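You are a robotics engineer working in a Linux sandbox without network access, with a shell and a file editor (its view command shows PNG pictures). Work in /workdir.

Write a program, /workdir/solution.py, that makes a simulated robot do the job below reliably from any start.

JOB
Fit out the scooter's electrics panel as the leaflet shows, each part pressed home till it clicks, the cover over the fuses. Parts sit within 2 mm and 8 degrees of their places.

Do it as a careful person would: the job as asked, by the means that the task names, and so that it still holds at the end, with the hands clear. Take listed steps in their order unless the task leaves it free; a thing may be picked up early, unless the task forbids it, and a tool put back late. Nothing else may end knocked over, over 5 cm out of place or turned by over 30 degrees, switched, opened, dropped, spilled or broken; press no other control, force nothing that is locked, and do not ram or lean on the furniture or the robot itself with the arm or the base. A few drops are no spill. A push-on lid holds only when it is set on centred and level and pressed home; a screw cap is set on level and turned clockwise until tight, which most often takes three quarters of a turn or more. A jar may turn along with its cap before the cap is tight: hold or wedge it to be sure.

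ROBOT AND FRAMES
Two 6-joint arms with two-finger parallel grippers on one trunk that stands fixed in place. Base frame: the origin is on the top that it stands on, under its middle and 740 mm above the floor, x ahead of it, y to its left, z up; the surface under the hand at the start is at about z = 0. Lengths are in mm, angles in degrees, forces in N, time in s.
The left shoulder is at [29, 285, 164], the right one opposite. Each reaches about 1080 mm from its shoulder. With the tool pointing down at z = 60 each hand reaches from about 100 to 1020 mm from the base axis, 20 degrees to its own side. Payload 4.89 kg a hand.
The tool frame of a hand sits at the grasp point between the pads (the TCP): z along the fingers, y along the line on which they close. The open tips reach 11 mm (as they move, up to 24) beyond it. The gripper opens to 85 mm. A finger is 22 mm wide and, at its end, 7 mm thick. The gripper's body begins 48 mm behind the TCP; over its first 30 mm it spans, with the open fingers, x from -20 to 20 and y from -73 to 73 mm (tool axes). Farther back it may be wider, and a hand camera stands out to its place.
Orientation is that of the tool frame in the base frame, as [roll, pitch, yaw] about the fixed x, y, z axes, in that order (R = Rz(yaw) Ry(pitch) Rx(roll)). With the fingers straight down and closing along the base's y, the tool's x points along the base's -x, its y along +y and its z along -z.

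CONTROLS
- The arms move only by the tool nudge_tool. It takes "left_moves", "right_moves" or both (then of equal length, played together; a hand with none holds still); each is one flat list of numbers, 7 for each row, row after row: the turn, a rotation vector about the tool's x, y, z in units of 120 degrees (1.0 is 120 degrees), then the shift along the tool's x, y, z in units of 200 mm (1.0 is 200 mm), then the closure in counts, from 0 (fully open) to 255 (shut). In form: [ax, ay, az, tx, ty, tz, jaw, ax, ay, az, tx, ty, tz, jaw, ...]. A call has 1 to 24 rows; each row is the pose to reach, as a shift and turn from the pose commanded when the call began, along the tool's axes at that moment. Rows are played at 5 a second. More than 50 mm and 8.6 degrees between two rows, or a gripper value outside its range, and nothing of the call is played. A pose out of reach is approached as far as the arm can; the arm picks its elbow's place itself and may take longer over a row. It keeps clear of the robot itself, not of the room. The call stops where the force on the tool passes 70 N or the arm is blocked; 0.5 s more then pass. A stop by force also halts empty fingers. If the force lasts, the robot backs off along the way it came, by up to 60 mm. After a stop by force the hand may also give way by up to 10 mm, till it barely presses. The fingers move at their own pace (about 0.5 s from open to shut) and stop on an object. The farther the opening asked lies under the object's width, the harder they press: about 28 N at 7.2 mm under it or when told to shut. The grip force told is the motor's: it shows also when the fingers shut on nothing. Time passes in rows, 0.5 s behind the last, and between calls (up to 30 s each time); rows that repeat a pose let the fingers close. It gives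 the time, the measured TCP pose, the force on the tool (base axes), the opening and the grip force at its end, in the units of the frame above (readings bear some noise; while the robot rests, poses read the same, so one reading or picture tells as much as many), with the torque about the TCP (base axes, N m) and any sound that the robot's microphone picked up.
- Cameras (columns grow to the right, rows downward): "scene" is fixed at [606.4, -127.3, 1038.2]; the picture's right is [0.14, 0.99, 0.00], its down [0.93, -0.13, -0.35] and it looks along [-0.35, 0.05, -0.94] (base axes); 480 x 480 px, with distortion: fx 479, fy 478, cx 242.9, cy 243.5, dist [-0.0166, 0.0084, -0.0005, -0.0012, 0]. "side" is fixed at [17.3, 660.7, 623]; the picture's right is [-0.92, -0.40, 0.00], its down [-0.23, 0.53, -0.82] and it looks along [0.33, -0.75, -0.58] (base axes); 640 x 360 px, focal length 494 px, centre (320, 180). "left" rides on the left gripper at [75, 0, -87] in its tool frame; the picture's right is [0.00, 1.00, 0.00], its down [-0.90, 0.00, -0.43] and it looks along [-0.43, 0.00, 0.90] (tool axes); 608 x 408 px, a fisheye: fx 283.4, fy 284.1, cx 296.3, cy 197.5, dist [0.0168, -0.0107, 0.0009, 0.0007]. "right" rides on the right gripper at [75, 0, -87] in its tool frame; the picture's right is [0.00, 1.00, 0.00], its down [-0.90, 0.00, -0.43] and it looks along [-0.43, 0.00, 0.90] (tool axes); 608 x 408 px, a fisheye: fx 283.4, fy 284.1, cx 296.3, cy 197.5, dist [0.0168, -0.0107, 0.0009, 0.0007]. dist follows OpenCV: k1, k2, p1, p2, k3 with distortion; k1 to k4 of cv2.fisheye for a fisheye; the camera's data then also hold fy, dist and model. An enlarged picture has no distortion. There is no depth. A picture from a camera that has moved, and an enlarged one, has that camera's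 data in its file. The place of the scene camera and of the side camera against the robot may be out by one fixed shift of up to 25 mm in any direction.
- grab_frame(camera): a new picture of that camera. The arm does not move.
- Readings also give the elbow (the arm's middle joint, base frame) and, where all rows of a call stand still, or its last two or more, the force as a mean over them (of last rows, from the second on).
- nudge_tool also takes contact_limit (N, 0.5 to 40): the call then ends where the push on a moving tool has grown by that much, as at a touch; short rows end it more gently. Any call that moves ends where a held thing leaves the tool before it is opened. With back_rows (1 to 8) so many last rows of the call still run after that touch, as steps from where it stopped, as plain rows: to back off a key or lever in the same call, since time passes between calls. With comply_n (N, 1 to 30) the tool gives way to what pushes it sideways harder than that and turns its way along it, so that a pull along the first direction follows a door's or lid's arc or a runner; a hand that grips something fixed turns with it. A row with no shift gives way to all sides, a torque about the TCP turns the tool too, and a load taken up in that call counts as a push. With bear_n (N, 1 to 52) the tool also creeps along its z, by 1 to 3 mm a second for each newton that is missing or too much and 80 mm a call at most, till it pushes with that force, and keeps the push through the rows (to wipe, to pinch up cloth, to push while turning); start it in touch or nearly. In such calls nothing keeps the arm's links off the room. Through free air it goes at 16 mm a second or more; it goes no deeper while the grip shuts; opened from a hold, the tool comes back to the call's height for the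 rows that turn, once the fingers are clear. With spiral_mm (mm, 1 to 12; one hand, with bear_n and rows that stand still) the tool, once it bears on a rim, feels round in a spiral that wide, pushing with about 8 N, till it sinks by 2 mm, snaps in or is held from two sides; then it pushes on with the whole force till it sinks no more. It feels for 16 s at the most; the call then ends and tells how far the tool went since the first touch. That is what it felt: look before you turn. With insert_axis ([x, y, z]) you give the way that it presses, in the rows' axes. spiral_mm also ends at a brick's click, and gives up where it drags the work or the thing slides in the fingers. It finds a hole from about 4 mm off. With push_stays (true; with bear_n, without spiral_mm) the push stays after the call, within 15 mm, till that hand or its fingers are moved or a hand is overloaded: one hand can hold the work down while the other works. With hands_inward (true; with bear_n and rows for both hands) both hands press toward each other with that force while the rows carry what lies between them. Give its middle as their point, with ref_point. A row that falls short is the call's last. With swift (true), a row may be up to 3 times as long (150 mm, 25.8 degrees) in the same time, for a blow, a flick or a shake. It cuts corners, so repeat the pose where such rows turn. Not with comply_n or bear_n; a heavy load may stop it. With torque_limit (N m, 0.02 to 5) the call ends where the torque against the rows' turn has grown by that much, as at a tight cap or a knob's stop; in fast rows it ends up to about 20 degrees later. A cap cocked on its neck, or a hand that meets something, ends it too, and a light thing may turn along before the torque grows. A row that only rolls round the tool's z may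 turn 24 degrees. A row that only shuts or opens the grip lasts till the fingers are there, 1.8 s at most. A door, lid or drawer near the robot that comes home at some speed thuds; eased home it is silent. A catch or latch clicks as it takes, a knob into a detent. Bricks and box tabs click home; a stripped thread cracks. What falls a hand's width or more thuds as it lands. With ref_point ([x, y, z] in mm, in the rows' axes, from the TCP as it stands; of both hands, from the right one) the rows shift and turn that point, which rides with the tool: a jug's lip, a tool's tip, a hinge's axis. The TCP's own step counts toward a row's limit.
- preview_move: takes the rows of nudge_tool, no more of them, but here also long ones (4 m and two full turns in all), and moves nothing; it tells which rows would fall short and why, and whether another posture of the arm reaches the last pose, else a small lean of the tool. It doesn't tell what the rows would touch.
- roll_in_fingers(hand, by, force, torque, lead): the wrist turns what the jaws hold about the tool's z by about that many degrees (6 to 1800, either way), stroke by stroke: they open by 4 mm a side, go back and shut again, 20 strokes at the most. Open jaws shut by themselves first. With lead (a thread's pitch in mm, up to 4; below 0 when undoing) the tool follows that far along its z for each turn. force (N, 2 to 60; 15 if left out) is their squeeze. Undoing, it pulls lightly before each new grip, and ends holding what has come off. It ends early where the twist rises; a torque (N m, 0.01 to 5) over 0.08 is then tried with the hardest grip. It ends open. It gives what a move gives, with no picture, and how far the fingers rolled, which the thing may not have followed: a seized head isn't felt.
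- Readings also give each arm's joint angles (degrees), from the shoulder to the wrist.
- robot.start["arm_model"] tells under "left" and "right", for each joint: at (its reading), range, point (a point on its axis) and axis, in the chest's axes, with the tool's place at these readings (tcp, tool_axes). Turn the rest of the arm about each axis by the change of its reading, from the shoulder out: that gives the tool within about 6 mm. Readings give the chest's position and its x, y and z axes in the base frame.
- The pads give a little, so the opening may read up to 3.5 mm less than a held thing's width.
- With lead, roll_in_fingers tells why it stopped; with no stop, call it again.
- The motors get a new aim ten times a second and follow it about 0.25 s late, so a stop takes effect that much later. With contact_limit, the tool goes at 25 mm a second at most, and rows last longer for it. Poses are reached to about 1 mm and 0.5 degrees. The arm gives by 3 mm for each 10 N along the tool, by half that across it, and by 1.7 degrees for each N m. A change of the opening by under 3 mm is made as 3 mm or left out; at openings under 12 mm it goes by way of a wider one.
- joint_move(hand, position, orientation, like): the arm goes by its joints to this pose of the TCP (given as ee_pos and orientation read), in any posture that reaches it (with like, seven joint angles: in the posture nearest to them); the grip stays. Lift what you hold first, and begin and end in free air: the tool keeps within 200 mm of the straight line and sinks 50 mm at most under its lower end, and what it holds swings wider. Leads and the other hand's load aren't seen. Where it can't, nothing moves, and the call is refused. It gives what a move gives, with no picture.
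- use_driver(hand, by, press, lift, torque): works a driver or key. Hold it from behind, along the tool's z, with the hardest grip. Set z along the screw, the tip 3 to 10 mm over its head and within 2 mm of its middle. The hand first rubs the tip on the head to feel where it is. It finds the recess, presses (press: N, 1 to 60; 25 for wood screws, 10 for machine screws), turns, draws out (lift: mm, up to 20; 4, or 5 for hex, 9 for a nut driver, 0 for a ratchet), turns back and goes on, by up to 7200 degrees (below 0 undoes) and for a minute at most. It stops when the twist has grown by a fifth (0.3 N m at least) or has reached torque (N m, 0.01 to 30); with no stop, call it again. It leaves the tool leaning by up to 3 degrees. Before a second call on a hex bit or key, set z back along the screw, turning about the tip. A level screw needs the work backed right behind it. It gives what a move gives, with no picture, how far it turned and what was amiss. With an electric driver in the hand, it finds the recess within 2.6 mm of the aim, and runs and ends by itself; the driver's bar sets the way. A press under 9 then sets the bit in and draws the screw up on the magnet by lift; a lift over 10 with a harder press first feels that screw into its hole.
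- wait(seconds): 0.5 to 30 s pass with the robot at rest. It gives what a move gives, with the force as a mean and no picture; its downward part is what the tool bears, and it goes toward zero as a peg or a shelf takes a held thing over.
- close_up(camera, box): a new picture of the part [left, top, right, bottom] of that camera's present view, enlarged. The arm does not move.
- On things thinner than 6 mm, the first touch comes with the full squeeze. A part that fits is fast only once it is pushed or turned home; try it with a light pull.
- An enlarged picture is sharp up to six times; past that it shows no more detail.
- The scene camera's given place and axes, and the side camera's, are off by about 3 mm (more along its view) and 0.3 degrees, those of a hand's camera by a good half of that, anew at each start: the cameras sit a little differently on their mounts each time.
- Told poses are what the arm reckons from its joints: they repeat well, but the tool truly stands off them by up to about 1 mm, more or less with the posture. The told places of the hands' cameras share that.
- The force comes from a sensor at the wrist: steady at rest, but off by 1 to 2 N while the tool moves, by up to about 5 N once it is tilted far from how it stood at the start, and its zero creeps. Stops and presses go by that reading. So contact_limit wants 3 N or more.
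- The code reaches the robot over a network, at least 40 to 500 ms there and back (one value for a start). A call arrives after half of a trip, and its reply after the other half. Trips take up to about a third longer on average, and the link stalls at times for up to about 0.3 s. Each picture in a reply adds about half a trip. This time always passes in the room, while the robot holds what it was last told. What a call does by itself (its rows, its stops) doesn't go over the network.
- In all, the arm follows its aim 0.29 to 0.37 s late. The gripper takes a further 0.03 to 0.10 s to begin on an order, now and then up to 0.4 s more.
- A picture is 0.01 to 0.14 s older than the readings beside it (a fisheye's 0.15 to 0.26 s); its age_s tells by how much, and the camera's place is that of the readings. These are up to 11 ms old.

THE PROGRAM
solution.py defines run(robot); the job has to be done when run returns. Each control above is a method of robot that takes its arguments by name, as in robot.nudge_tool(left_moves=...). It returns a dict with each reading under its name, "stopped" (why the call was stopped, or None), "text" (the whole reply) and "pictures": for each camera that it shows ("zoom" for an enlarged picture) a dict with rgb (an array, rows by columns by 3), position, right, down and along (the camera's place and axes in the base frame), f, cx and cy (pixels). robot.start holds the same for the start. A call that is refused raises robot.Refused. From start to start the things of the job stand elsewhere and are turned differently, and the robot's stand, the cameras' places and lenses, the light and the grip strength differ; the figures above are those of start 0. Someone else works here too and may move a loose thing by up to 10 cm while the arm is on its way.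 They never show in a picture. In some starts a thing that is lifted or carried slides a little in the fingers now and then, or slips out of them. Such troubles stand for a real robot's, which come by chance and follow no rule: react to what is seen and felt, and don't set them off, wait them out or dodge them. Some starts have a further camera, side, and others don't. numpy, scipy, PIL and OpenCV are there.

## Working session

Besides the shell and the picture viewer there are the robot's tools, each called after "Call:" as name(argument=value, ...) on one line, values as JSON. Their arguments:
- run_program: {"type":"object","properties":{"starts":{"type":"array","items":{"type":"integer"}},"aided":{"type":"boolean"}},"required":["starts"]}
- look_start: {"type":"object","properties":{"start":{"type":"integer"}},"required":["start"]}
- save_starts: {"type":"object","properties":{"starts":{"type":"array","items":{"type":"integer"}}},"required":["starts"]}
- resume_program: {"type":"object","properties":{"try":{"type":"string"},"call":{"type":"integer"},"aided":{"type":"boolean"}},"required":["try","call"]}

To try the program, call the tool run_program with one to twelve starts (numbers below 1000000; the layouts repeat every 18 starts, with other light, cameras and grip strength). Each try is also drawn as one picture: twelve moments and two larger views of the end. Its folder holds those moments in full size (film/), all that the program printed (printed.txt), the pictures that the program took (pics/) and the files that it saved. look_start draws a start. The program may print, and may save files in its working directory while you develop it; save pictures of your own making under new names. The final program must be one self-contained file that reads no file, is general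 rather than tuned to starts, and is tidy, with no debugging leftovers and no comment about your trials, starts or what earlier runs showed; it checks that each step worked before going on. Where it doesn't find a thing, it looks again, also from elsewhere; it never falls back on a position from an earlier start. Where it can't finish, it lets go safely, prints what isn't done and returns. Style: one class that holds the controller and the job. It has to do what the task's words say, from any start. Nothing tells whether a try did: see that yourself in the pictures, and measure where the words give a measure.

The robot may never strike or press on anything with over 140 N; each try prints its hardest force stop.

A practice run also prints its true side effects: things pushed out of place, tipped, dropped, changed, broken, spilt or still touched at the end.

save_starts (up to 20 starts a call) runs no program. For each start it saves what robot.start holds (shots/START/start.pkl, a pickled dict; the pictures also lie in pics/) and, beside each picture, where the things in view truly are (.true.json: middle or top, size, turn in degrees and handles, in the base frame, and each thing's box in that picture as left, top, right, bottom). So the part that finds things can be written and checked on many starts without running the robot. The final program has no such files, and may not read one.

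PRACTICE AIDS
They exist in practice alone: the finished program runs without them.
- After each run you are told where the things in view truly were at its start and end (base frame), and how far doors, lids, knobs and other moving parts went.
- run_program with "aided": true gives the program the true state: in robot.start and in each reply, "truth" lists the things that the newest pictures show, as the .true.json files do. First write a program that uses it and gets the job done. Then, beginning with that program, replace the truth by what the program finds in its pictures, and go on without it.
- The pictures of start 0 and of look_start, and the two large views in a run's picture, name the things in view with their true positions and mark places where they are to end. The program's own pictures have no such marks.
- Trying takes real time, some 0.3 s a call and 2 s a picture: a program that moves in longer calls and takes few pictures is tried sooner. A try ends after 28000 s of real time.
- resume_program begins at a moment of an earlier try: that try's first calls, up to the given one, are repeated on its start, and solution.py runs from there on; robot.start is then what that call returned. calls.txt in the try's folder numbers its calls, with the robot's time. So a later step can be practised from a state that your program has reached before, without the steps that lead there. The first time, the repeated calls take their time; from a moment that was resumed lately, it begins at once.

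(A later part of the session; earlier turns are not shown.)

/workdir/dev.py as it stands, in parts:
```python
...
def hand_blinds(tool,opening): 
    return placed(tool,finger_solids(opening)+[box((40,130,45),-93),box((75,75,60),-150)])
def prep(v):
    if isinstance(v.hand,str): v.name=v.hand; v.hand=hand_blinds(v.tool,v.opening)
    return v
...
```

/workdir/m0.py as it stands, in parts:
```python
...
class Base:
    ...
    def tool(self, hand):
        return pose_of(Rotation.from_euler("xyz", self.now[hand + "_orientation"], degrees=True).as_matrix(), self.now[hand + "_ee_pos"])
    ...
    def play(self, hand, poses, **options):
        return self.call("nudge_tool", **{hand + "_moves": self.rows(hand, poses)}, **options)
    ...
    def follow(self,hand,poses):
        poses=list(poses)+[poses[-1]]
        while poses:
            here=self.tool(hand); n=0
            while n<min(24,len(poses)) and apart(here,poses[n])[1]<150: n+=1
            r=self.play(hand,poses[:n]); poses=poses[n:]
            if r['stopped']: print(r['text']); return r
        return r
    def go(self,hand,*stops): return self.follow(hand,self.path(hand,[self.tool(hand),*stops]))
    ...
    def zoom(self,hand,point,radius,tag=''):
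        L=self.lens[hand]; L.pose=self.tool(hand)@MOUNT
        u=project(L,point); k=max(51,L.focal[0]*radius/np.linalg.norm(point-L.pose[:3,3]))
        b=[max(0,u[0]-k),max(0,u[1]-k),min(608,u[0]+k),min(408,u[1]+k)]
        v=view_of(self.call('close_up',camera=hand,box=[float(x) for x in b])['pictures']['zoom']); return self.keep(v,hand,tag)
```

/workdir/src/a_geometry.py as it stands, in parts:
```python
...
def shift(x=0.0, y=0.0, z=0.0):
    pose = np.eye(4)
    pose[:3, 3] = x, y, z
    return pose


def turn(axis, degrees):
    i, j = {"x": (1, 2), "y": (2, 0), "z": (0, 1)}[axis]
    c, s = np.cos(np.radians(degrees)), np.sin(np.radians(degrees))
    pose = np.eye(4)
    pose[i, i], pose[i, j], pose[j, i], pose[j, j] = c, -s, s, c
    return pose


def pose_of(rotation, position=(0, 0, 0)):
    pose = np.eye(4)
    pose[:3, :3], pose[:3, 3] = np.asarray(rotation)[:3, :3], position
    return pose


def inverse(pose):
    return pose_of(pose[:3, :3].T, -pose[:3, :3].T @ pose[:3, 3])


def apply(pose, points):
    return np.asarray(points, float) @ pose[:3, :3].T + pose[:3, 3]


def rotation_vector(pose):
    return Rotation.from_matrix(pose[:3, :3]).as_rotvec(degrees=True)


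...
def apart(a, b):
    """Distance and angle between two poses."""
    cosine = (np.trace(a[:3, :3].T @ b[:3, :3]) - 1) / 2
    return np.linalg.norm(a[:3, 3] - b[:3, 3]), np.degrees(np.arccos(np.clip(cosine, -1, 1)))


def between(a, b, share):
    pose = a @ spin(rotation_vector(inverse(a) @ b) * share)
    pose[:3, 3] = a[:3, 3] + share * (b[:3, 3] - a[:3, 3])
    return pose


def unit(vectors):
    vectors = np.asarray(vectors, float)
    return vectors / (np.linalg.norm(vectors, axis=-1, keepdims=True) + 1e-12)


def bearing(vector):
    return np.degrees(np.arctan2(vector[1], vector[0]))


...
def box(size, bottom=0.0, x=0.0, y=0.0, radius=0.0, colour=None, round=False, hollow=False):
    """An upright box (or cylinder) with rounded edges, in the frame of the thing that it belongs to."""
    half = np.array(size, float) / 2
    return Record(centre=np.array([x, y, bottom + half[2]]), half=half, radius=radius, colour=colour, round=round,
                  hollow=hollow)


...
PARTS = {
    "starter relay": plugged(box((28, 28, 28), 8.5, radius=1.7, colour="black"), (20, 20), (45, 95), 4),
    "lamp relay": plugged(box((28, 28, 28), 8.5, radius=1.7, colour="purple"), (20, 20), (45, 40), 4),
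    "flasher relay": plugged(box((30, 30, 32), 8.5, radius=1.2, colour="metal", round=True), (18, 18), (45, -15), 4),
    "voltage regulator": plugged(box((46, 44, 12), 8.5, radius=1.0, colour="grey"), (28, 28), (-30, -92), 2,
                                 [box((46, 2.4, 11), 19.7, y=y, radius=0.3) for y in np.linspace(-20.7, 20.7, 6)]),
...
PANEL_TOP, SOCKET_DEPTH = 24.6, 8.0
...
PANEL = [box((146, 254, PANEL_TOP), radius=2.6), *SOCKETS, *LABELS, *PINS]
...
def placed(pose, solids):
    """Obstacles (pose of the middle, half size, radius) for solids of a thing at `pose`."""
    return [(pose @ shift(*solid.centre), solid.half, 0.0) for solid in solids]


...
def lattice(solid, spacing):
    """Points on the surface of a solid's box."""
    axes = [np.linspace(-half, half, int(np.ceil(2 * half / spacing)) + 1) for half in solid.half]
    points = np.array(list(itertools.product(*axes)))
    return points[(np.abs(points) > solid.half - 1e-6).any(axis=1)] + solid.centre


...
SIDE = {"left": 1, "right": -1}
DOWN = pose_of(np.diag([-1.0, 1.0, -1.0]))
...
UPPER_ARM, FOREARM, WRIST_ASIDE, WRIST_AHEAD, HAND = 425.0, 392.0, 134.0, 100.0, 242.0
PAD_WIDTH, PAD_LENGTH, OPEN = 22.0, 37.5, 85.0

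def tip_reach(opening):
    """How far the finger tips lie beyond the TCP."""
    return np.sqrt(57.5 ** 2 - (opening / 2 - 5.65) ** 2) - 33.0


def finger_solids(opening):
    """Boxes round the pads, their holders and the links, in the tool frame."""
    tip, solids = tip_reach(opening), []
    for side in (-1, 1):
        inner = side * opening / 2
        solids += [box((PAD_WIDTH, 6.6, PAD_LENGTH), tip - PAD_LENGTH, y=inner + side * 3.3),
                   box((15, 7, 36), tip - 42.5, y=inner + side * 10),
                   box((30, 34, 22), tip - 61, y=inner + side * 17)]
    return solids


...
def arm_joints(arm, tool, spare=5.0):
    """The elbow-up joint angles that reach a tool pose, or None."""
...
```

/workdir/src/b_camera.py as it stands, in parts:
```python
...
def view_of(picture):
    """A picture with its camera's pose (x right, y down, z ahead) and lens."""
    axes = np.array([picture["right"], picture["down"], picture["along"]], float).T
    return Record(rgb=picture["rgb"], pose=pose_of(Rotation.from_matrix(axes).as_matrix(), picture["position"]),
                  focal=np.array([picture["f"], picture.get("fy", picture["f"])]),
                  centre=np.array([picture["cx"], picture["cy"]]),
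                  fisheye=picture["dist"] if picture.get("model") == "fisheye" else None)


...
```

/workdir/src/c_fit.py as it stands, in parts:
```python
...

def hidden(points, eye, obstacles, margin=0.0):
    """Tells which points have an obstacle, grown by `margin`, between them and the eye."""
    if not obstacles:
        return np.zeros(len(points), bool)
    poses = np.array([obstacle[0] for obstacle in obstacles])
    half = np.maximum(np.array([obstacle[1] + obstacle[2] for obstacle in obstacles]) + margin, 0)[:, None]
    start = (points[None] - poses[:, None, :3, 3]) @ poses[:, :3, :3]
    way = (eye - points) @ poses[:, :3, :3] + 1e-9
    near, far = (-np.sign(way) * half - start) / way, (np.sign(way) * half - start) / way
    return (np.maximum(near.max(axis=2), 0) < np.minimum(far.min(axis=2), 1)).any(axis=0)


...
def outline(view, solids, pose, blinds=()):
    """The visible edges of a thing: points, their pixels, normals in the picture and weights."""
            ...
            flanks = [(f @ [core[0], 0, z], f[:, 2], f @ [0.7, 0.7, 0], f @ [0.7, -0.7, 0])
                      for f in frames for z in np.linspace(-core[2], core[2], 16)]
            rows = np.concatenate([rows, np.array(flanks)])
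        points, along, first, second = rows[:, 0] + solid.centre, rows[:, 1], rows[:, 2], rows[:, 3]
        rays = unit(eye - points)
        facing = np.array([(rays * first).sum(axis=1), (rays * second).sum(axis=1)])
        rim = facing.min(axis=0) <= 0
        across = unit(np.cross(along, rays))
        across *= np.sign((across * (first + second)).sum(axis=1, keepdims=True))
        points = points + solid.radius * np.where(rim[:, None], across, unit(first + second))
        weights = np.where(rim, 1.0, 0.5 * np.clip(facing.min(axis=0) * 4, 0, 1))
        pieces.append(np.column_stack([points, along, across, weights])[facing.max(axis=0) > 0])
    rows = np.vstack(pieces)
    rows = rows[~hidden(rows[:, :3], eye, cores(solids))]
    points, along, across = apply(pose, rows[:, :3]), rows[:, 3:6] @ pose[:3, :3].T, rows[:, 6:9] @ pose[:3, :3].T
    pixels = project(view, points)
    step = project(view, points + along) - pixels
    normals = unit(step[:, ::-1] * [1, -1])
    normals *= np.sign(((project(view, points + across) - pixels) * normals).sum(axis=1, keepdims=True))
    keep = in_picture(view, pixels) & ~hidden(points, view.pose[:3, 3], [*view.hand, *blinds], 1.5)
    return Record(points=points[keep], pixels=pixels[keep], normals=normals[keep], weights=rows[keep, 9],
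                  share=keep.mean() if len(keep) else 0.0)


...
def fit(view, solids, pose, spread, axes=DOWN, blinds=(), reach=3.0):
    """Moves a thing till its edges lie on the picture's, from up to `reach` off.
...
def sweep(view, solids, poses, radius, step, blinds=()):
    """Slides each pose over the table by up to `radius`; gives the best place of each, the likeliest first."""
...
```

View /workdir/v/a.png

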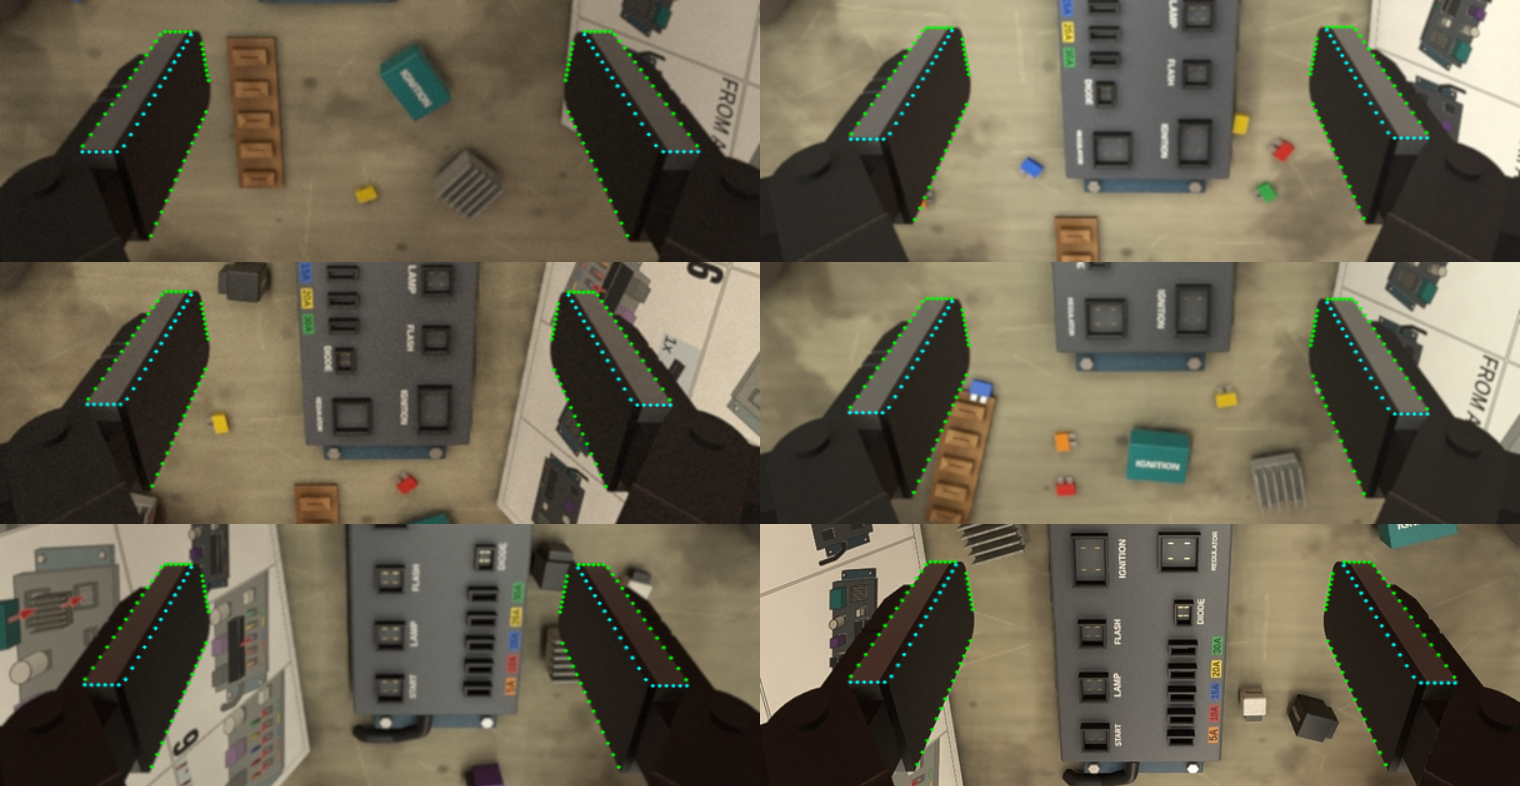

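```bash
cd /workdir && python - <<'E'
s=open('/workdir/src/c_fit.py').read()
s=s.replace("across *= np.sign((across * (first + second)).sum(axis=1, keepdims=True))","across *= np.copysign(1, (across * (first + second)).sum(axis=1, keepdims=True))")
s=s.replace("*view.hand, *blinds","*view.blinds, *blinds")
s=s.replace('''def hidden(points''','''def pad_lines(opening):
    """A solid that is nothing but the sharp edges of the two pads, as the hand's camera sees them."""
    tip, x, rows = tip_reach(opening), PAD_WIDTH / 2 - 0.15, []
    back = tip - PAD_LENGTH + 0.3
    for side in (-1, 1):
        inner, outer = side * opening / 2, side * (opening / 2 + PAD_THICKNESS)
        lines = [((a, y, back), (a, y, tip - 5)) for a, y in ((x, inner), (x, outer), (-x, inner))]
        lines += [((x, inner, z), (x, outer, z)) for z in (back, tip - 3.4)] + [((-6, inner, tip), (6, inner, tip))]
        for start, end in np.array(lines):
            rows += [(point, unit(end - start), (0, 0, -1), (0, 0, 1)) for point in np.linspace(start, end, 12)[1:-1]]
    solid = box((0, 0, 0))
    solid.edges = np.array(rows)
    return solid


def hidden(points''')
open('/workdir/src/c_fit.py','w').write(s)
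s=open('/workdir/src/a_geometry.py').read()
s=s.replace("PAD_WIDTH, PAD_LENGTH, OPEN = 22.0, 37.5, 85.0","PAD_WIDTH, PAD_THICKNESS, PAD_LENGTH, OPEN = 22.0, 6.6, 37.5, 85.0")
s=s.replace("box((PAD_WIDTH, 6.6, PAD_LENGTH), tip - PAD_LENGTH, y=inner + side * 3.3)","box((PAD_WIDTH, PAD_THICKNESS, PAD_LENGTH), tip - PAD_LENGTH, y=inner + side * PAD_THICKNESS / 2)")
open('/workdir/src/a_geometry.py','w').write(s)
s=open('/workdir/src/b_camera.py').read()
s=s.replace('''fisheye=picture["dist"] if picture.get("model") == "fisheye" else None)''','''fisheye=picture["dist"] if picture.get("model") == "fisheye" else None, blinds=[])''')
open('/workdir/src/b_camera.py','w').write(s)
s=open('/workdir/dev.py').read()
s=s.replace("if isinstance(v.hand,str): v.name=v.hand; v.hand=hand_blinds(v.tool,v.opening)","if not hasattr(v,'blinds'): v.blinds=hand_blinds(v.tool,v.opening)")
open('/workdir/dev.py','w').write(s)
E
cat > m1.py <<'E'

import os
START=int(os.getcwd().split('start')[-1]) if 'start' in os.getcwd() else -1
np.set_printoptions(precision=2,suppress=True,linewidth=170)
def rest(solids,R):
    pts=np.vstack([lattice(s,100) for s in solids]); q=apply(R,pts); c=(q.min(0)+q.max(0))/2
    return shift(-c[0],-c[1],-q[:,2].min())@R
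def hyps(n):
    p=PARTS[n].solids
    if 'fuse' in n and 'cover' not in n: return [turn('z',a)@rest(p,turn('x',90)) for a in range(0,360,8)]
    if n=='flasher relay': return [turn('z',a)@rest(p,turn('y',90))@turn('z',r) for a in range(0,360,10) for r in (0,30,60)]
    if 'relay' in n or 'diode' in n: return [turn('z',a)@rest(p,turn('y',90)) for a in range(0,360,8)]
    return [turn('z',a) for a in range(0,180,4)]
def axes_of(y,z): return pose_of(np.array([np.cross(y,z),y,z]).T)
class Lab(Base):
    def __init__(s,robot):
        super().__init__(robot); s.off={h:np.zeros(3) for h in SIDE}; s.n=0
    def keep(s,v,hand,tag):
        v=Base.keep(s,v,hand,tag); v.pose[:3,3]-=v.tool[:3,:3]@s.off[hand]
        v.blinds=placed(v.tool,finger_solids(v.opening)+[box((40,130,45),-93)]); return v
    def draw(s,v,items,tag):
        im=v.rgb[...,::-1].copy()
        for solids,pose,bl in items:
            for p in outline(v,solids,pose,bl).pixels: cv2.circle(im,tuple(np.round(p*16).astype(int)),14,(0,255,0),-1,cv2.LINE_AA,4)
        s.n+=1; cv2.imwrite('d%02d_%s.jpg'%(s.n,tag.replace(' ','_')),im)
    def calibrate(s,h):
        v=s.zoom(h,s.tool(h)[:3,3],62,'fingers'); v.blinds=[]; S=[pad_lines(v.opening)]
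        r=max((fit(v,S,v.tool@shift(x,y,z),[3,3,3,0,0,0],v.tool,reach=2) for x in(-2.5,0,2.5) for y in (-1,1) for z in (-2.5,0,2.5)),key=lambda r:r.score)
        s.off[h]=(inverse(v.tool)@r.pose)[:3,3]; print('mount',h,s.off[h],r.score)
    def begin(s,h):
        for k,sd in SIDE.items():
            T=s.tool(k); T[2,3]=345; s.go(k,T); s.go(k,shift(400,sd*430,345)@DOWN)
        s.calibrate(h)
    def reach(s,h,T):
        here=s.tool(h); d,a=apart(here,T); n=int(max(d/45,a/7.5))+1
        return s.follow(h,[between(here,T,(k+1)/n) for k in range(n)])
    def exact(s,h,T):
        s.reach(h,T); return s.reach(h,T)
    def locate(s,h,n,near=None):
        c=np.array(s.truth[n]['centre']) if near is None else near; S=PARTS[n].solids
        v=s.zoom(h,c,max(s.truth[n]['size'])*.9+8,n)
        ps=sweep(v,S,[shift(c[0],c[1])@x for x in hyps(n)],8,1.2)
        r=max((fit(v,S,P,[5,5,0,30*(n=='flasher relay'),0,10],turn('z',bearing(P[:3,2])),reach=2) for P in ps[:5]),key=lambda r:r.score)
        s.draw(v,[(S,r.pose,())],n); print('located',n,r.pose[:3,3],round(r.score,2),s.truth[n]['centre']); return r.pose
    def grip(s,h,mm):
        s.jaw[h]=mm; T=s.tool(h); return s.play(h,[T,T,T,T])
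    def say(s,h,tag=''):
        r=s.now; extra=[l for l in r['text'].split('\n') if not l.startswith(('left_','right_','t:','chest'))]
        print(tag,'t',r['t'],np.array(r[h+'_ee_pos']),'F',np.array(r[h+'_wrist_force']),'T',np.array(r[h+'_torque']),'op',r[h+'_opening'],r[h+'_grip_force'],r['stopped'],extra,flush=True)
    def inspect(s,h,n,held,panel,tag='hover'):
        """fit held part and panel in one view; returns (part pose, panel pose)"""
        S=PARTS[n].solids; T=s.tool(h); P=T@held
        v=s.zoom(h,apply(P,S[0].centre)-[0,0,15],75,tag)
        a=fit(v,S,P,[2,1,2,0.5,4,0.5],T,reach=3)
        b=fit(v,PANEL,panel,[3,3,1.5,0,0,1],blinds=placed(a.pose,S),reach=3)
        s.draw(v,[(S,a.pose,()),(PANEL,b.pose,placed(a.pose,S))],tag)
        print(tag,'in hand',(inverse(T)@a.pose)[:3,3]-held[:3,3],rotation_vector(inverse(T)@a.pose@inverse(held)),round(a.score,2),'panel',b.pose[:3,3],round(bearing(b.pose[:3,0]),2),round(b.score,2))
        return a.pose,b.pose
E
cat > e4.py <<'E'
def steps(d,h,goal,held,name):
    """goal: tool pose when seated"""
    d.exact(h,shift(z=11)@goal)
    for k in range(34):
        T=shift(z=-(1 if k<7 else .5))@d.tool(h); r=d.play(h,[T,T,T]); d.say(h,'h %.1f'%(d.tool(h)[2,3]-goal[2,3]))
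        if r[h+'_wrist_force'][2]>36: break
def run(robot):
    d=Lab(robot); panel=shift(360.2,130); var=START//18%4
    h='left' if var==2 else 'right'; d.begin(h)
    if var==3:
        for op,tilt in ((85,0),(30,0),(30,45),(30,-45),(30,-60)):
            d.jaw[h]=op; R=turn('z',90)@turn('y',tilt)@DOWN; tip=tip_reach(op)
            low=min(apply(R,[x,0,tip])[2] for x in (-11,11))
            d.go(h,shift(450,-400,60-low)@R); d.exact(h,shift(450,-400,4-low)@R); d.say(h,'above')
            for k in range(9):
                T=shift(z=-1)@d.tool(h); r=d.play(h,[T,T,T]); d.say(h,'op %d tilt %d corner %.2f'%(op,tilt,min(apply(d.tool(h),[x,0,tip_reach(r[h+'_opening'])])[2] for x in (-11,11))))
                if r[h+'_wrist_force'][2]>12: break
            d.reach(h,shift(z=60)@d.tool(h))
        return
    n=['voltage regulator','red fuse','lamp relay'][var]; part=PARTS[n]; c=np.array(d.truth[n]['centre'])
    d.go(h,shift(c[0]-60,c[1],200)@turn('z',180)@turn('y',-10)@DOWN if 0 else shift(c[0]+40,c[1],170)@DOWN)
    P=d.locate(h,n)
    u=np.round(P[2,:3]); w=np.array([0,0,1.])
    if var==0:
        width=44; G=shift(0,0,11)@axes_of([0,1,0],[0,0,-1])@shift(z=-tip_reach(width))
        if (P@G)[1,1]<0: P=P@turn('z',180)
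    else:
        th,width,A=(60,19.1,-1.9*u+16*w) if var==1 else (45,28,-12*u+26*w)
        z=-(u*np.cos(np.radians(th))+w*np.sin(np.radians(th))); x=u*np.sin(np.radians(th))-w*np.cos(np.radians(th))
        G=shift(*A)@axes_of(np.cross(z,x),z)@shift(11,0,-tip_reach(width))
    d.jaw[h]=width+16
    d.go(h,shift(z=140)@P@G); d.reach(h,shift(z=45)@P@G); d.say(h,'hover')
    P2=d.locate(h,n)
    if apart(P,P2)[1]>90: P2=P2@turn('z',180)
    P=P2; d.exact(h,shift(z=8)@P@G); d.exact(h,P@G); d.say(h,'down'); d.grip(h,0); d.say(h,'gripped')
    held=inverse(d.tool(h))@P; d.reach(h,shift(z=110)@d.tool(h)); d.say(h,'lifted')
    best=None
    for k in range(part.ways):
        seat=shift(*part.seat,PANEL_TOP)@turn('z',k*360/part.ways); T=panel@seat@inverse(held); j=arm_joints(d.arms[h],T); print(k,j,T[:3,2])
        if j is not None:
            cost=abs(j[5]) if var==0 else (-T[1,2] if var==1 else T[1,2])
            if best is None or cost<best[0]: best=(cost,seat)
    seat=best[1]; T=panel@seat@inverse(held)
    d.go(h,shift(z=110)@T); d.reach(h,shift(z=35)@T); d.say(h,'over seat')
    for i in range(2):
        a,b=d.inspect(h,n,held,panel); held=inverse(d.tool(h))@a; panel=b; goal=panel@seat@inverse(held)
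        d.reach(h,shift(z=20)@goal)
    steps(d,h,goal,held,n); d.inspect(h,n,held,panel,'pressed')
    d.reach(h,shift(z=3)@d.tool(h)); d.say(h,'eased')
    d.grip(h,width+8); d.say(h,'open'); d.reach(h,shift(z=60)@d.tool(h)); d.zoom(h,(panel@seat)[:3,3],50,'after'); print(d.truth[n])
E
cat src/[a-c]_*.py m0.py m1.py e4.py > solution.py
```

```text
(no output)
```

Call:
run_program(starts=[2,20,38,56], aided=true)

```text
start 2: the program ran to its end; ended at 92 s after 63 calls; force stops 0; side effects: none; picture: runs/008_start2/film.png
truly, at the start (base frame, mm): starter relay middle [504.0, 233.0, 14.0], turned -5.0 degrees; lamp relay middle [438.0, 449.0, 14.0], turned 92.0 degrees; flasher relay middle [222.0, 332.0, 15.0], turned -135.0 degrees; ignition unit middle [500.0, 79.0, 15.0], turned 159.0 degrees; voltage regulator middle [416.0, -105.0, 16.0], turned -87.0 degrees; diode pack middle [443.0, 345.0, 8.0], turned 102.0 degrees; orange fuse middle [474.0, -230.0, 3.0], turned -42.0 degrees; red fuse middle [418.0, -215.0, 3.0], turned 92.0 degrees; blue fuse middle [134.0, -99.0, 3.0], turned 116.0 degrees; yellow fuse middle [204.0, -13.0, 3.0], turned -4.0 degrees; green fuse middle [518.0, 14.0, 3.0], turned -112.0 degrees; fuse cover middle [543.0, 377.0, 12.0], turned 178.0 degrees; leaflet middle [663.0, 110.0, 133.0], turned -94.0 degrees; fuse block middle [290.0, -140.0, 6.0], turned -90.0 degrees
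truly, at the end (base frame, mm): starter relay middle [504.0, 233.0, 14.0], turned -5.0 degrees; lamp relay middle [438.0, 449.0, 14.0], turned 92.0 degrees; flasher relay middle [222.0, 332.0, 15.0], turned -135.0 degrees; ignition unit middle [500.0, 79.0, 15.0], turned 159.0 degrees; voltage regulator middle [330.0, 38.0, 40.0], turned -90.0 degrees; diode pack middle [443.0, 345.0, 8.0], turned 102.0 degrees; orange fuse middle [474.0, -230.0, 3.0], turned -42.0 degrees; red fuse middle [418.0, -215.0, 3.0], turned 92.0 degrees; blue fuse middle [134.0, -99.0, 3.0], turned 116.0 degrees; yellow fuse middle [204.0, -13.0, 3.0], turned -4.0 degrees; green fuse middle [518.0, 14.0, 3.0], turned -112.0 degrees; fuse cover middle [543.0, 377.0, 12.0], turned 178.0 degrees; fuse block middle [290.0, -140.0, 6.0], turned -90.0 degrees; leaflet middle [663.0, 110.0, 133.0], turned -94.0 degrees
[330.4  38.2  58.1] F [-1.7 -2.2 11.1] T [-0.04 -0.04  0.01] op 43.9 31.2 None ["right joints allow a turn about the tool's z of: [130.0, -220.0]"]
h 0.4 t 70.5 [330.5  38.2  58.1] F [-1.5 -2.5 11. ] T [-0.02 -0.05  0.02] op 43.9 31.1 None ["right joints allow a turn about the tool's z of: [130.0, -220.0]"]
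h 0.3 t 72.0 [330.5  38.2  58. ] F [-0.3 -2.2 13.1] T [-0.06 -0.11 -0.01] op 43.9 31.3 None ["right joints allow a turn about the tool's z of: [130.0, -220.0]"]
h 0.3 t 73.5 [330.5  38.2  58. ] F [-0.3 -2.3 12.9] T [-0.04 -0.1  -0.01] op 43.9 32.0 None ["right joints allow a turn about the tool's z of: [130.0, -220.0]"]
h 0.3 t 75.0 [330.7  38.2  58. ] F [-2.9 -3.2 15.9] T [-0.13 -0.05  0.01] op 43.9 31.7 None ["right joints allow a turn about the tool's z of: [130.0, -220.0]"]
h 0.3 t 76.5 [330.8  38.2  58. ] F [-0.6 -2.6 15.8] T [-0.13 -0.05 -0.01] op 43.9 31.7 None ["right joints allow a turn about the tool's z of: [130.0, -220.0]"]
h 0.2 t 78.0 [330.7  38.2  57.9] F [-1.2 -3.5 18.1] T [-0.08 -0.07  0.  ] op 43.9 31.3 None ["right joints allow a turn about the tool's z of: [130.0, -220.0]"]
h 0.2 t 79.5 [330.8  38.2  57.9] F [-1.2 -3.7 17.8] T [-0.04 -0.08 -0.02] op 43.9 31.9 None ["right joints allow a turn about the tool's z of: [130.0, -220.0]"]
h -0.6 t 81.0 [330.4  37.7  57.1] F [-4.4 -3.9 18.6] T [-0.21 -0.21 -0.01] op 43.9 31.7 None ["right joints allow a turn about the tool's z of: [130.0, -220.0]", 'heard: snap']
h -0.6 t 82.5 [330.4  37.7  57.1] F [-4.4 -4.1 18.8] T [-0.19 -0.19 -0.01] op 43.9 31.7 None ["right joints allow a turn about the tool's z of: [130.0, -220.0]"]
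h -0.6 t 84.0 [330.4  37.7  57.1] F [-5.  -4.6 21.6] T [-0.2  -0.15  0.  ] op 43.9 32.4 None ["right joints allow a turn about the tool's z of: [130.0, -220.0]"]
h -0.7 t 85.5 [330.4  37.7  57. ] F [-5.  -4.5 21.4] T [-0.23 -0.15  0.01] op 43.9 31.5 None ["right joints allow a turn about the tool's z of: [130.0, -220.0]"]
pressed in hand [-0.22 -0.35 -0.05] [ 0.08 -0.47  0.04] 0.7 panel [360.45 129.51  -1.02] -0.13 0.73
eased t 87.2 [330.4  37.7  57. ] F [-0.2 -2.  13.5] T [-0.19 -0.12  0.01] op 43.9 31.1 None ["right joints allow a turn about the tool's z of: [130.0, -220.0]"]
open t 90.0 [330.4  37.7  57. ] F [-0.6 -0.6  0.5] T [ 0.08 -0.1   0.  ] op 51.8 0.1 None ["right joints allow a turn about the tool's z of: [130.0, -220.0]"]
{'name': 'voltage regulator', 'centre': [330.0, 38.0, 40.0], 'size': [44.0, 46.0, 31.0], 'yaw': -90.0, 'tilt': 0, 'foot_top_z': [24.0, 55.0]}

start 20: the program ran to its end; ended at 90 s after 64 calls; force stops 0; side effects: none; picture: runs/008_start20/film.png
truly, at the start (base frame, mm): starter relay middle [504.0, 233.0, 14.0], turned -5.0 degrees; lamp relay middle [438.0, 449.0, 14.0], turned 92.0 degrees; flasher relay middle [222.0, 332.0, 15.0], turned -135.0 degrees; ignition unit middle [500.0, 79.0, 15.0], turned 159.0 degrees; voltage regulator middle [416.0, -105.0, 16.0], turned -87.0 degrees; diode pack middle [443.0, 345.0, 8.0], turned 102.0 degrees; orange fuse middle [474.0, -230.0, 3.0], turned -42.0 degrees; red fuse middle [418.0, -215.0, 3.0], turned 92.0 degrees; blue fuse middle [134.0, -99.0, 3.0], turned 116.0 degrees; yellow fuse middle [204.0, -13.0, 3.0], turned -4.0 degrees; green fuse middle [518.0, 14.0, 3.0], turned -112.0 degrees; fuse cover middle [543.0, 377.0, 12.0], turned 178.0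 degrees; leaflet middle [663.0, 110.0, 133.0], turned -94.0 degrees; fuse block middle [290.0, -140.0, 6.0], turned -90.0 degrees
truly, at the end (base frame, mm): starter relay middle [504.0, 233.0, 14.0], turned -5.0 degrees; lamp relay middle [438.0, 449.0, 14.0], turned 92.0 degrees; flasher relay middle [222.0, 332.0, 15.0], turned -135.0 degrees; ignition unit middle [500.0, 79.0, 15.0], turned 159.0 degrees; voltage regulator middle [416.0, -105.0, 16.0], turned -87.0 degrees; diode pack middle [443.0, 345.0, 8.0], turned 102.0 degrees; orange fuse middle [474.0, -230.0, 3.0], turned -42.0 degrees; red fuse middle [325.0, 201.0, 33.0], turned -90.0 degrees; blue fuse middle [134.0, -99.0, 3.0], turned 116.0 degrees; yellow fuse middle [204.0, -13.0, 3.0], turned -4.0 degrees; green fuse middle [518.0, 14.0, 3.0], turned -112.0 degrees; fuse cover middle [543.0, 377.0, 12.0], turned 178.0 degrees; leaflet middle [663.0, 110.0, 133.0], turned -94.0 degrees; fuse block middle [290.0, -140.0, 6.0], turned -90.0 degrees
-130.0]"]
h 0.7 t 69.3 [325.6 182.2  58.2] F [-2.1  0.8  8.6] T [-0.13 -0.11 -0.03] op 18.7 34.6 None ["right joints allow a turn about the tool's z of: [210.0, -130.0]"]
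h 0.7 t 70.6 [325.6 182.2  58.2] F [-1.4  0.7  8.3] T [-0.09 -0.03  0.02] op 18.7 34.8 None ["right joints allow a turn about the tool's z of: [210.0, -130.0]"]
h 0.5 t 72.0 [325.6 182.2  58. ] F [-1.8  0.7 10.3] T [-0.12 -0.05  0.05] op 18.7 35.0 None ["right joints allow a turn about the tool's z of: [210.0, -130.0]"]
h 0.5 t 73.4 [325.6 182.2  58. ] F [-1.8  0.8 10.6] T [-0.14 -0.05  0.05] op 18.7 34.6 None ["right joints allow a turn about the tool's z of: [210.0, -130.0]"]
h 0.0 t 74.8 [325.5 182.5  57.5] F [-2.1  1.  11.8] T [-0.07 -0.1   0.05] op 18.7 34.7 None ["right joints allow a turn about the tool's z of: [210.0, -130.0]"]
h 0.0 t 76.2 [325.5 182.5  57.5] F [-2.3  1.  11.8] T [-0.05 -0.11  0.04] op 18.7 35.1 None ["right joints allow a turn about the tool's z of: [210.0, -130.0]"]
h 0.0 t 77.5 [325.5 182.5  57.5] F [-2.1  0.9 11.3] T [ 0.   -0.1   0.04] op 18.7 34.3 None ["right joints allow a turn about the tool's z of: [210.0, -130.0]"]
h -0.4 t 78.9 [325.5 182.8  57.1] F [-2.5  0.9 12.1] T [-0.04 -0.15  0.03] op 18.7 34.3 None ["right joints allow a turn about the tool's z of: [210.0, -130.0]"]
h -0.5 t 80.2 [325.5 182.7  57. ] F [-2.6  3.4 12.1] T [ 0.   -0.13  0.05] op 18.7 34.8 None ["right joints allow a turn about the tool's z of: [210.0, -130.0]"]
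h -0.7 t 81.6 [325.4 182.6  56.8] F [-2.7  3.1 15. ] T [-0.06 -0.1   0.09] op 18.7 34.4 None ["right joints allow a turn about the tool's z of: [210.0, -130.0]"]
h -0.7 t 83.0 [325.4 182.6  56.8] F [-2.6  3.  14.5] T [-0.01 -0.09  0.09] op 18.7 35.2 None ["right joints allow a turn about the tool's z of: [210.0, -130.0]"]
h -1.1 t 84.3 [325.4 182.9  56.4] F [-3.5  0.3 16.5] T [-0.04 -0.12  0.01] op 18.7 34.9 None ["right joints allow a turn about the tool's z of: [210.0, -130.0]"]
pressed in hand [-0.67  0.39  0.41] [ 0.02 -2.16 -0.04] 0.69 panel [360.68 129.83  -0.57] 0.02 0.73
eased t 85.7 [325.4 182.9  56.4] F [-2.1  4.1  8.5] T [ 0.03 -0.12 -0.01] op 18.7 34.9 None ["right joints allow a turn about the tool's z of: [210.0, -130.0]"]
open t 87.9 [325.4 182.9  56.4] F [-0.6  2.4 -1.2] T [-0.19 -0.06 -0.06] op 28.1 0.1 None ["right joints allow a turn about the tool's z of: [210.0, -130.0]"]
{'name': 'red fuse', 'centre': [325.0, 201.0, 33.0], 'size': [5.0, 19.0, 20.0], 'yaw': -90.0, 'tilt': 2, 'foot_top_z': [24.0, 43.0]}

start 38: the program ran to its end; ended at 83 s after 63 calls; force stops 0; side effects: none; picture: runs/008_start38/film.png
truly, at the start (base frame, mm): starter relay middle [504.0, 233.0, 14.0], turned -5.0 degrees; lamp relay middle [438.0, 449.0, 14.0], turned 92.0 degrees; flasher relay middle [222.0, 332.0, 15.0], turned -135.0 degrees; ignition unit middle [500.0, 79.0, 15.0], turned 159.0 degrees; voltage regulator middle [416.0, -105.0, 16.0], turned -87.0 degrees; diode pack middle [443.0, 345.0, 8.0], turned 102.0 degrees; orange fuse middle [474.0, -230.0, 3.0], turned -42.0 degrees; red fuse middle [418.0, -215.0, 3.0], turned 92.0 degrees; blue fuse middle [134.0, -99.0, 3.0], turned 116.0 degrees; yellow fuse middle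 [204.0, -13.0, 3.0], turned -4.0 degrees; green fuse middle [518.0, 14.0, 3.0], turned -112.0 degrees; fuse cover middle [543.0, 377.0, 12.0], turned 178.0 degrees; leaflet middle [663.0, 110.0, 133.0], turned -94.0 degrees; fuse block middle [290.0, -140.0, 6.0], turned -90.0 degrees
truly, at the end (base frame, mm): starter relay middle [504.0, 233.0, 14.0], turned -5.0 degrees; lamp relay middle [405.0, 170.0, 42.0], turned 90.0 degrees; flasher relay middle [222.0, 332.0, 15.0], turned -135.0 degrees; ignition unit middle [500.0, 79.0, 15.0], turned 159.0 degrees; voltage regulator middle [416.0, -105.0, 16.0], turned -87.0 degrees; diode pack middle [443.0, 345.0, 8.0], turned 102.0 degrees; orange fuse middle [474.0, -230.0, 3.0], turned -42.0 degrees; red fuse middle [418.0, -215.0, 3.0], turned 92.0 degrees; blue fuse middle [134.0, -99.0, 3.0], turned 116.0 degrees; yellow fuse middle [204.0, -13.0, 3.0], turned -4.0 degrees; green fuse middle [518.0, 14.0, 3.0], turned -112.0 degrees; fuse cover middle [543.0, 377.0, 12.0], turned 178.0 degrees; leaflet middle [663.0, 110.0, 133.0], turned -94.0 degrees; fuse block middle [290.0, -140.0, 6.0], turned -90.0 degrees
ool's z of: [60.0, -280.0]"]
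h -0.6 t 63.3 [404.5 182.9  58. ] F [-4.2 -2.8 15.6] T [-0.66  0.17 -0.22] op 28.0 26.5 None ["left joints allow a turn about the tool's z of: [60.0, -280.0]"]
h -0.6 t 64.6 [404.5 182.9  58. ] F [-4.3 -2.7 15.9] T [-0.65  0.17 -0.15] op 28.0 26.1 None ["left joints allow a turn about the tool's z of: [60.0, -280.0]"]
h -0.7 t 65.9 [404.6 183.   57.9] F [-5.3 -3.1 19.5] T [-0.62  0.19 -0.26] op 28.0 25.9 None ["left joints allow a turn about the tool's z of: [60.0, -280.0]"]
h -0.7 t 67.3 [404.6 183.   57.9] F [-5.3 -2.9 19.5] T [-0.65  0.17 -0.21] op 28.0 25.7 None ["left joints allow a turn about the tool's z of: [60.0, -280.0]"]
h -0.7 t 68.6 [404.6 183.   57.9] F [-5.2 -3.  19.2] T [-0.66  0.2  -0.17] op 28.0 25.1 None ["left joints allow a turn about the tool's z of: [60.0, -280.0]"]
h -0.8 t 69.9 [404.6 183.   57.8] F [-6.  -3.3 22.9] T [-0.66  0.21 -0.22] op 28.0 25.5 None ["left joints allow a turn about the tool's z of: [60.0, -280.0]"]
h -0.8 t 71.2 [404.6 183.   57.8] F [-6.3 -3.2 23. ] T [-0.65  0.19 -0.19] op 28.0 25.9 None ["left joints allow a turn about the tool's z of: [60.0, -280.0]"]
h -0.9 t 72.6 [404.6 183.   57.7] F [-7.1 -3.  26.3] T [-0.73  0.23 -0.25] op 28.0 26.0 None ["left joints allow a turn about the tool's z of: [60.0, -280.0]"]
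h -0.9 t 73.9 [404.6 183.   57.7] F [-7.  -3.4 26.1] T [-0.71  0.21 -0.17] op 28.0 25.7 None ["left joints allow a turn about the tool's z of: [60.0, -280.0]"]
h -1.1 t 75.2 [404.8 183.3  57.5] F [-8.2 -3.3 29.3] T [-0.75  0.21 -0.19] op 28.0 26.1 None ["left joints allow a turn about the tool's z of: [60.0, -280.0]"]
h -1.1 t 76.5 [404.8 183.3  57.5] F [-7.9 -3.2 29. ] T [-0.77  0.23 -0.17] op 28.0 26.2 None ["left joints allow a turn about the tool's z of: [60.0, -280.0]"]
h -1.9 t 77.8 [404.9 183.2  56.7] F [-8.6 -2.8 30.3] T [-0.85  0.22 -0.2 ] op 28.0 26.2 None ["left joints allow a turn about the tool's z of: [60.0, -280.0]"]
pressed in hand [ 0.81  0.4  -0.9 ] [-0.05  3.23  0.06] 0.67 panel [360.05 128.72  -0.36] -0.1 0.42
eased t 79.2 [404.8 183.1  56.8] F [-5.8 -2.7 19.4] T [-0.78  0.18 -0.28] op 28.0 26.2 None ["left joints allow a turn about the tool's z of: [60.0, -280.0]"]
open t 81.8 [404.8 183.1  56.9] F [ 0.3  1.5 -1.9] T [-0.39  0.01 -0.13] op 36.8 0.1 None ["left joints allow a turn about the tool's z of: [60.0, -280.0]"]
{'name': 'lamp relay', 'centre': [405.0, 170.0, 42.0], 'size': [28.0, 28.0, 36.0], 'yaw': 90.0, 'tilt': 0, 'foot_top_z': [24.0, 61.0]}

start 56: the program ran to its end; ended at 100 s after 69 calls; force stops 0; side effects: none; picture: runs/008_start56/film.png
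truly, at the start (base frame, mm): starter relay middle [504.0, 233.0, 14.0], turned -5.0 degrees; lamp relay middle [438.0, 449.0, 14.0], turned 92.0 degrees; flasher relay middle [222.0, 332.0, 15.0], turned -135.0 degrees; ignition unit middle [500.0, 79.0, 15.0], turned 159.0 degrees; voltage regulator middle [416.0, -105.0, 16.0], turned -87.0 degrees; diode pack middle [443.0, 345.0, 8.0], turned 102.0 degrees; orange fuse middle [474.0, -230.0, 3.0], turned -42.0 degrees; red fuse middle [418.0, -215.0, 3.0], turned 92.0 degrees; blue fuse middle [134.0, -99.0, 3.0], turned 116.0 degrees; yellow fuse middle [204.0, -13.0, 3.0], turned -4.0 degrees; green fuse middle [518.0, 14.0, 3.0], turned -112.0 degrees; fuse cover middle [543.0, 377.0, 12.0], turned 178.0 degrees; leaflet middle [663.0, 110.0, 133.0], turned -94.0 degrees; fuse block middle [290.0, -140.0, 6.0], turned -90.0 degrees
truly, at the end (base frame, mm): starter relay middle [504.0, 233.0, 14.0], turned -5.0 degrees; lamp relay middle [438.0, 449.0, 14.0], turned 92.0 degrees; flasher relay middle [222.0, 332.0, 15.0], turned -135.0 degrees; ignition unit middle [500.0, 79.0, 15.0], turned 159.0 degrees; voltage regulator middle [416.0, -105.0, 16.0], turned -87.0 degrees; diode pack middle [443.0, 345.0, 8.0], turned 102.0 degrees; orange fuse middle [474.0, -230.0, 3.0], turned -42.0 degrees; red fuse middle [418.0, -215.0, 3.0], turned 92.0 degrees; blue fuse middle [134.0, -99.0, 3.0], turned 116.0 degrees; yellow fuse middle [204.0, -13.0, 3.0], turned -4.0 degrees; green fuse middle [518.0, 14.0, 3.0], turned -112.0 degrees; fuse cover middle [543.0, 377.0, 12.0], turned 178.0 degrees; fuse block middle [290.0, -140.0, 6.0], turned -90.0 degrees
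ps so far: 6', 'stopped in row 2 (right hand): the arm was blocked (forearm on something outside); the commanded pose is now the measured one']
op 30 tilt -60 corner 57.86 t 87.5 [ 416.7 -348.7   83.4] F [-1.5 -1.   1.8] T [ 0.03 -0.24 -0.16] op 30.4 0.0 None ["right joints allow a turn about the tool's z of: [300.0, -50.0]", 'the right forearm leant on something, up to 11 N', 'hardest press of base, trunk or arm so far: 134 N', 'stops so far: 6']
op 30 tilt -60 corner 56.66 t 88.9 [ 416.5 -348.7   82.2] F [-1.5 -0.6  1.5] T [ 0.02 -0.22 -0.15] op 30.4 0.1 None ["right joints allow a turn about the tool's z of: [300.0, -50.0]", 'hardest press of base, trunk or arm so far: 134 N', 'stops so far: 6']
op 30 tilt -60 corner 55.76 t 90.2 [ 416.9 -348.9   81.3] F [-0.8 -0.5  1.7] T [-0.03 -0.14 -0.1 ] op 30.4 0.1 None ["right joints allow a turn about the tool's z of: [300.0, -50.0]", 'hardest press of base, trunk or arm so far: 134 N', 'stops so far: 6']
op 30 tilt -60 corner 54.76 t 91.5 [ 416.5 -348.6   80.3] F [-1.5 -0.2  2. ] T [-0.07 -0.25 -0.14] op 30.4 0.1 None ["right joints allow a turn about the tool's z of: [300.0, -50.0]", 'hardest press of base, trunk or arm so far: 134 N', 'stops so far: 6']
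op 30 tilt -60 corner 53.76 t 92.9 [ 417.  -349.    79.3] F [-1.1 -0.6  2.3] T [-0.04 -0.2  -0.13] op 30.4 0.1 None ["right joints allow a turn about the tool's z of: [300.0, -50.0]", 'hardest press of base, trunk or arm so far: 134 N', 'stops so far: 6']
op 30 tilt -60 corner 52.56 t 94.2 [ 417.  -348.7   78.1] F [-1.3 -0.9  2. ] T [ 0.   -0.22 -0.15] op 30.4 0.1 None ["right joints allow a turn about the tool's z of: [300.0, -50.0]", 'hardest press of base, trunk or arm so far: 134 N', 'stops so far: 6']
op 30 tilt -60 corner 51.66 t 95.5 [ 416.8 -348.8   77.2] F [-1.2 -0.8  2. ] T [-0.02 -0.22 -0.12] op 30.4 0.1 None ["right joints allow a turn about the tool's z of: [300.0, -50.0]", 'hardest press of base, trunk or arm so far: 134 N', 'stops so far: 6']
op 30 tilt -60 corner 50.76 t 96.9 [ 416.9 -348.6   76.3] F [-1.2 -1.2  1.7] T [ 0.07 -0.2  -0.14] op 30.4 0.0 None ["right joints allow a turn about the tool's z of: [300.0, -50.0]", 'hardest press of base, trunk or arm so far: 134 N', 'stops so far: 6']
op 30 tilt -60 corner 49.46 t 98.2 [ 416.9 -348.8   75. ] F [-1.4 -1.1  1.7] T [ 0.05 -0.23 -0.16] op 30.4 0.1 None ["right joints allow a turn about the tool's z of: [300.0, -50.0]", 'hardest press of base, trunk or arm so far: 134 N', 'stops so far: 6']
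```

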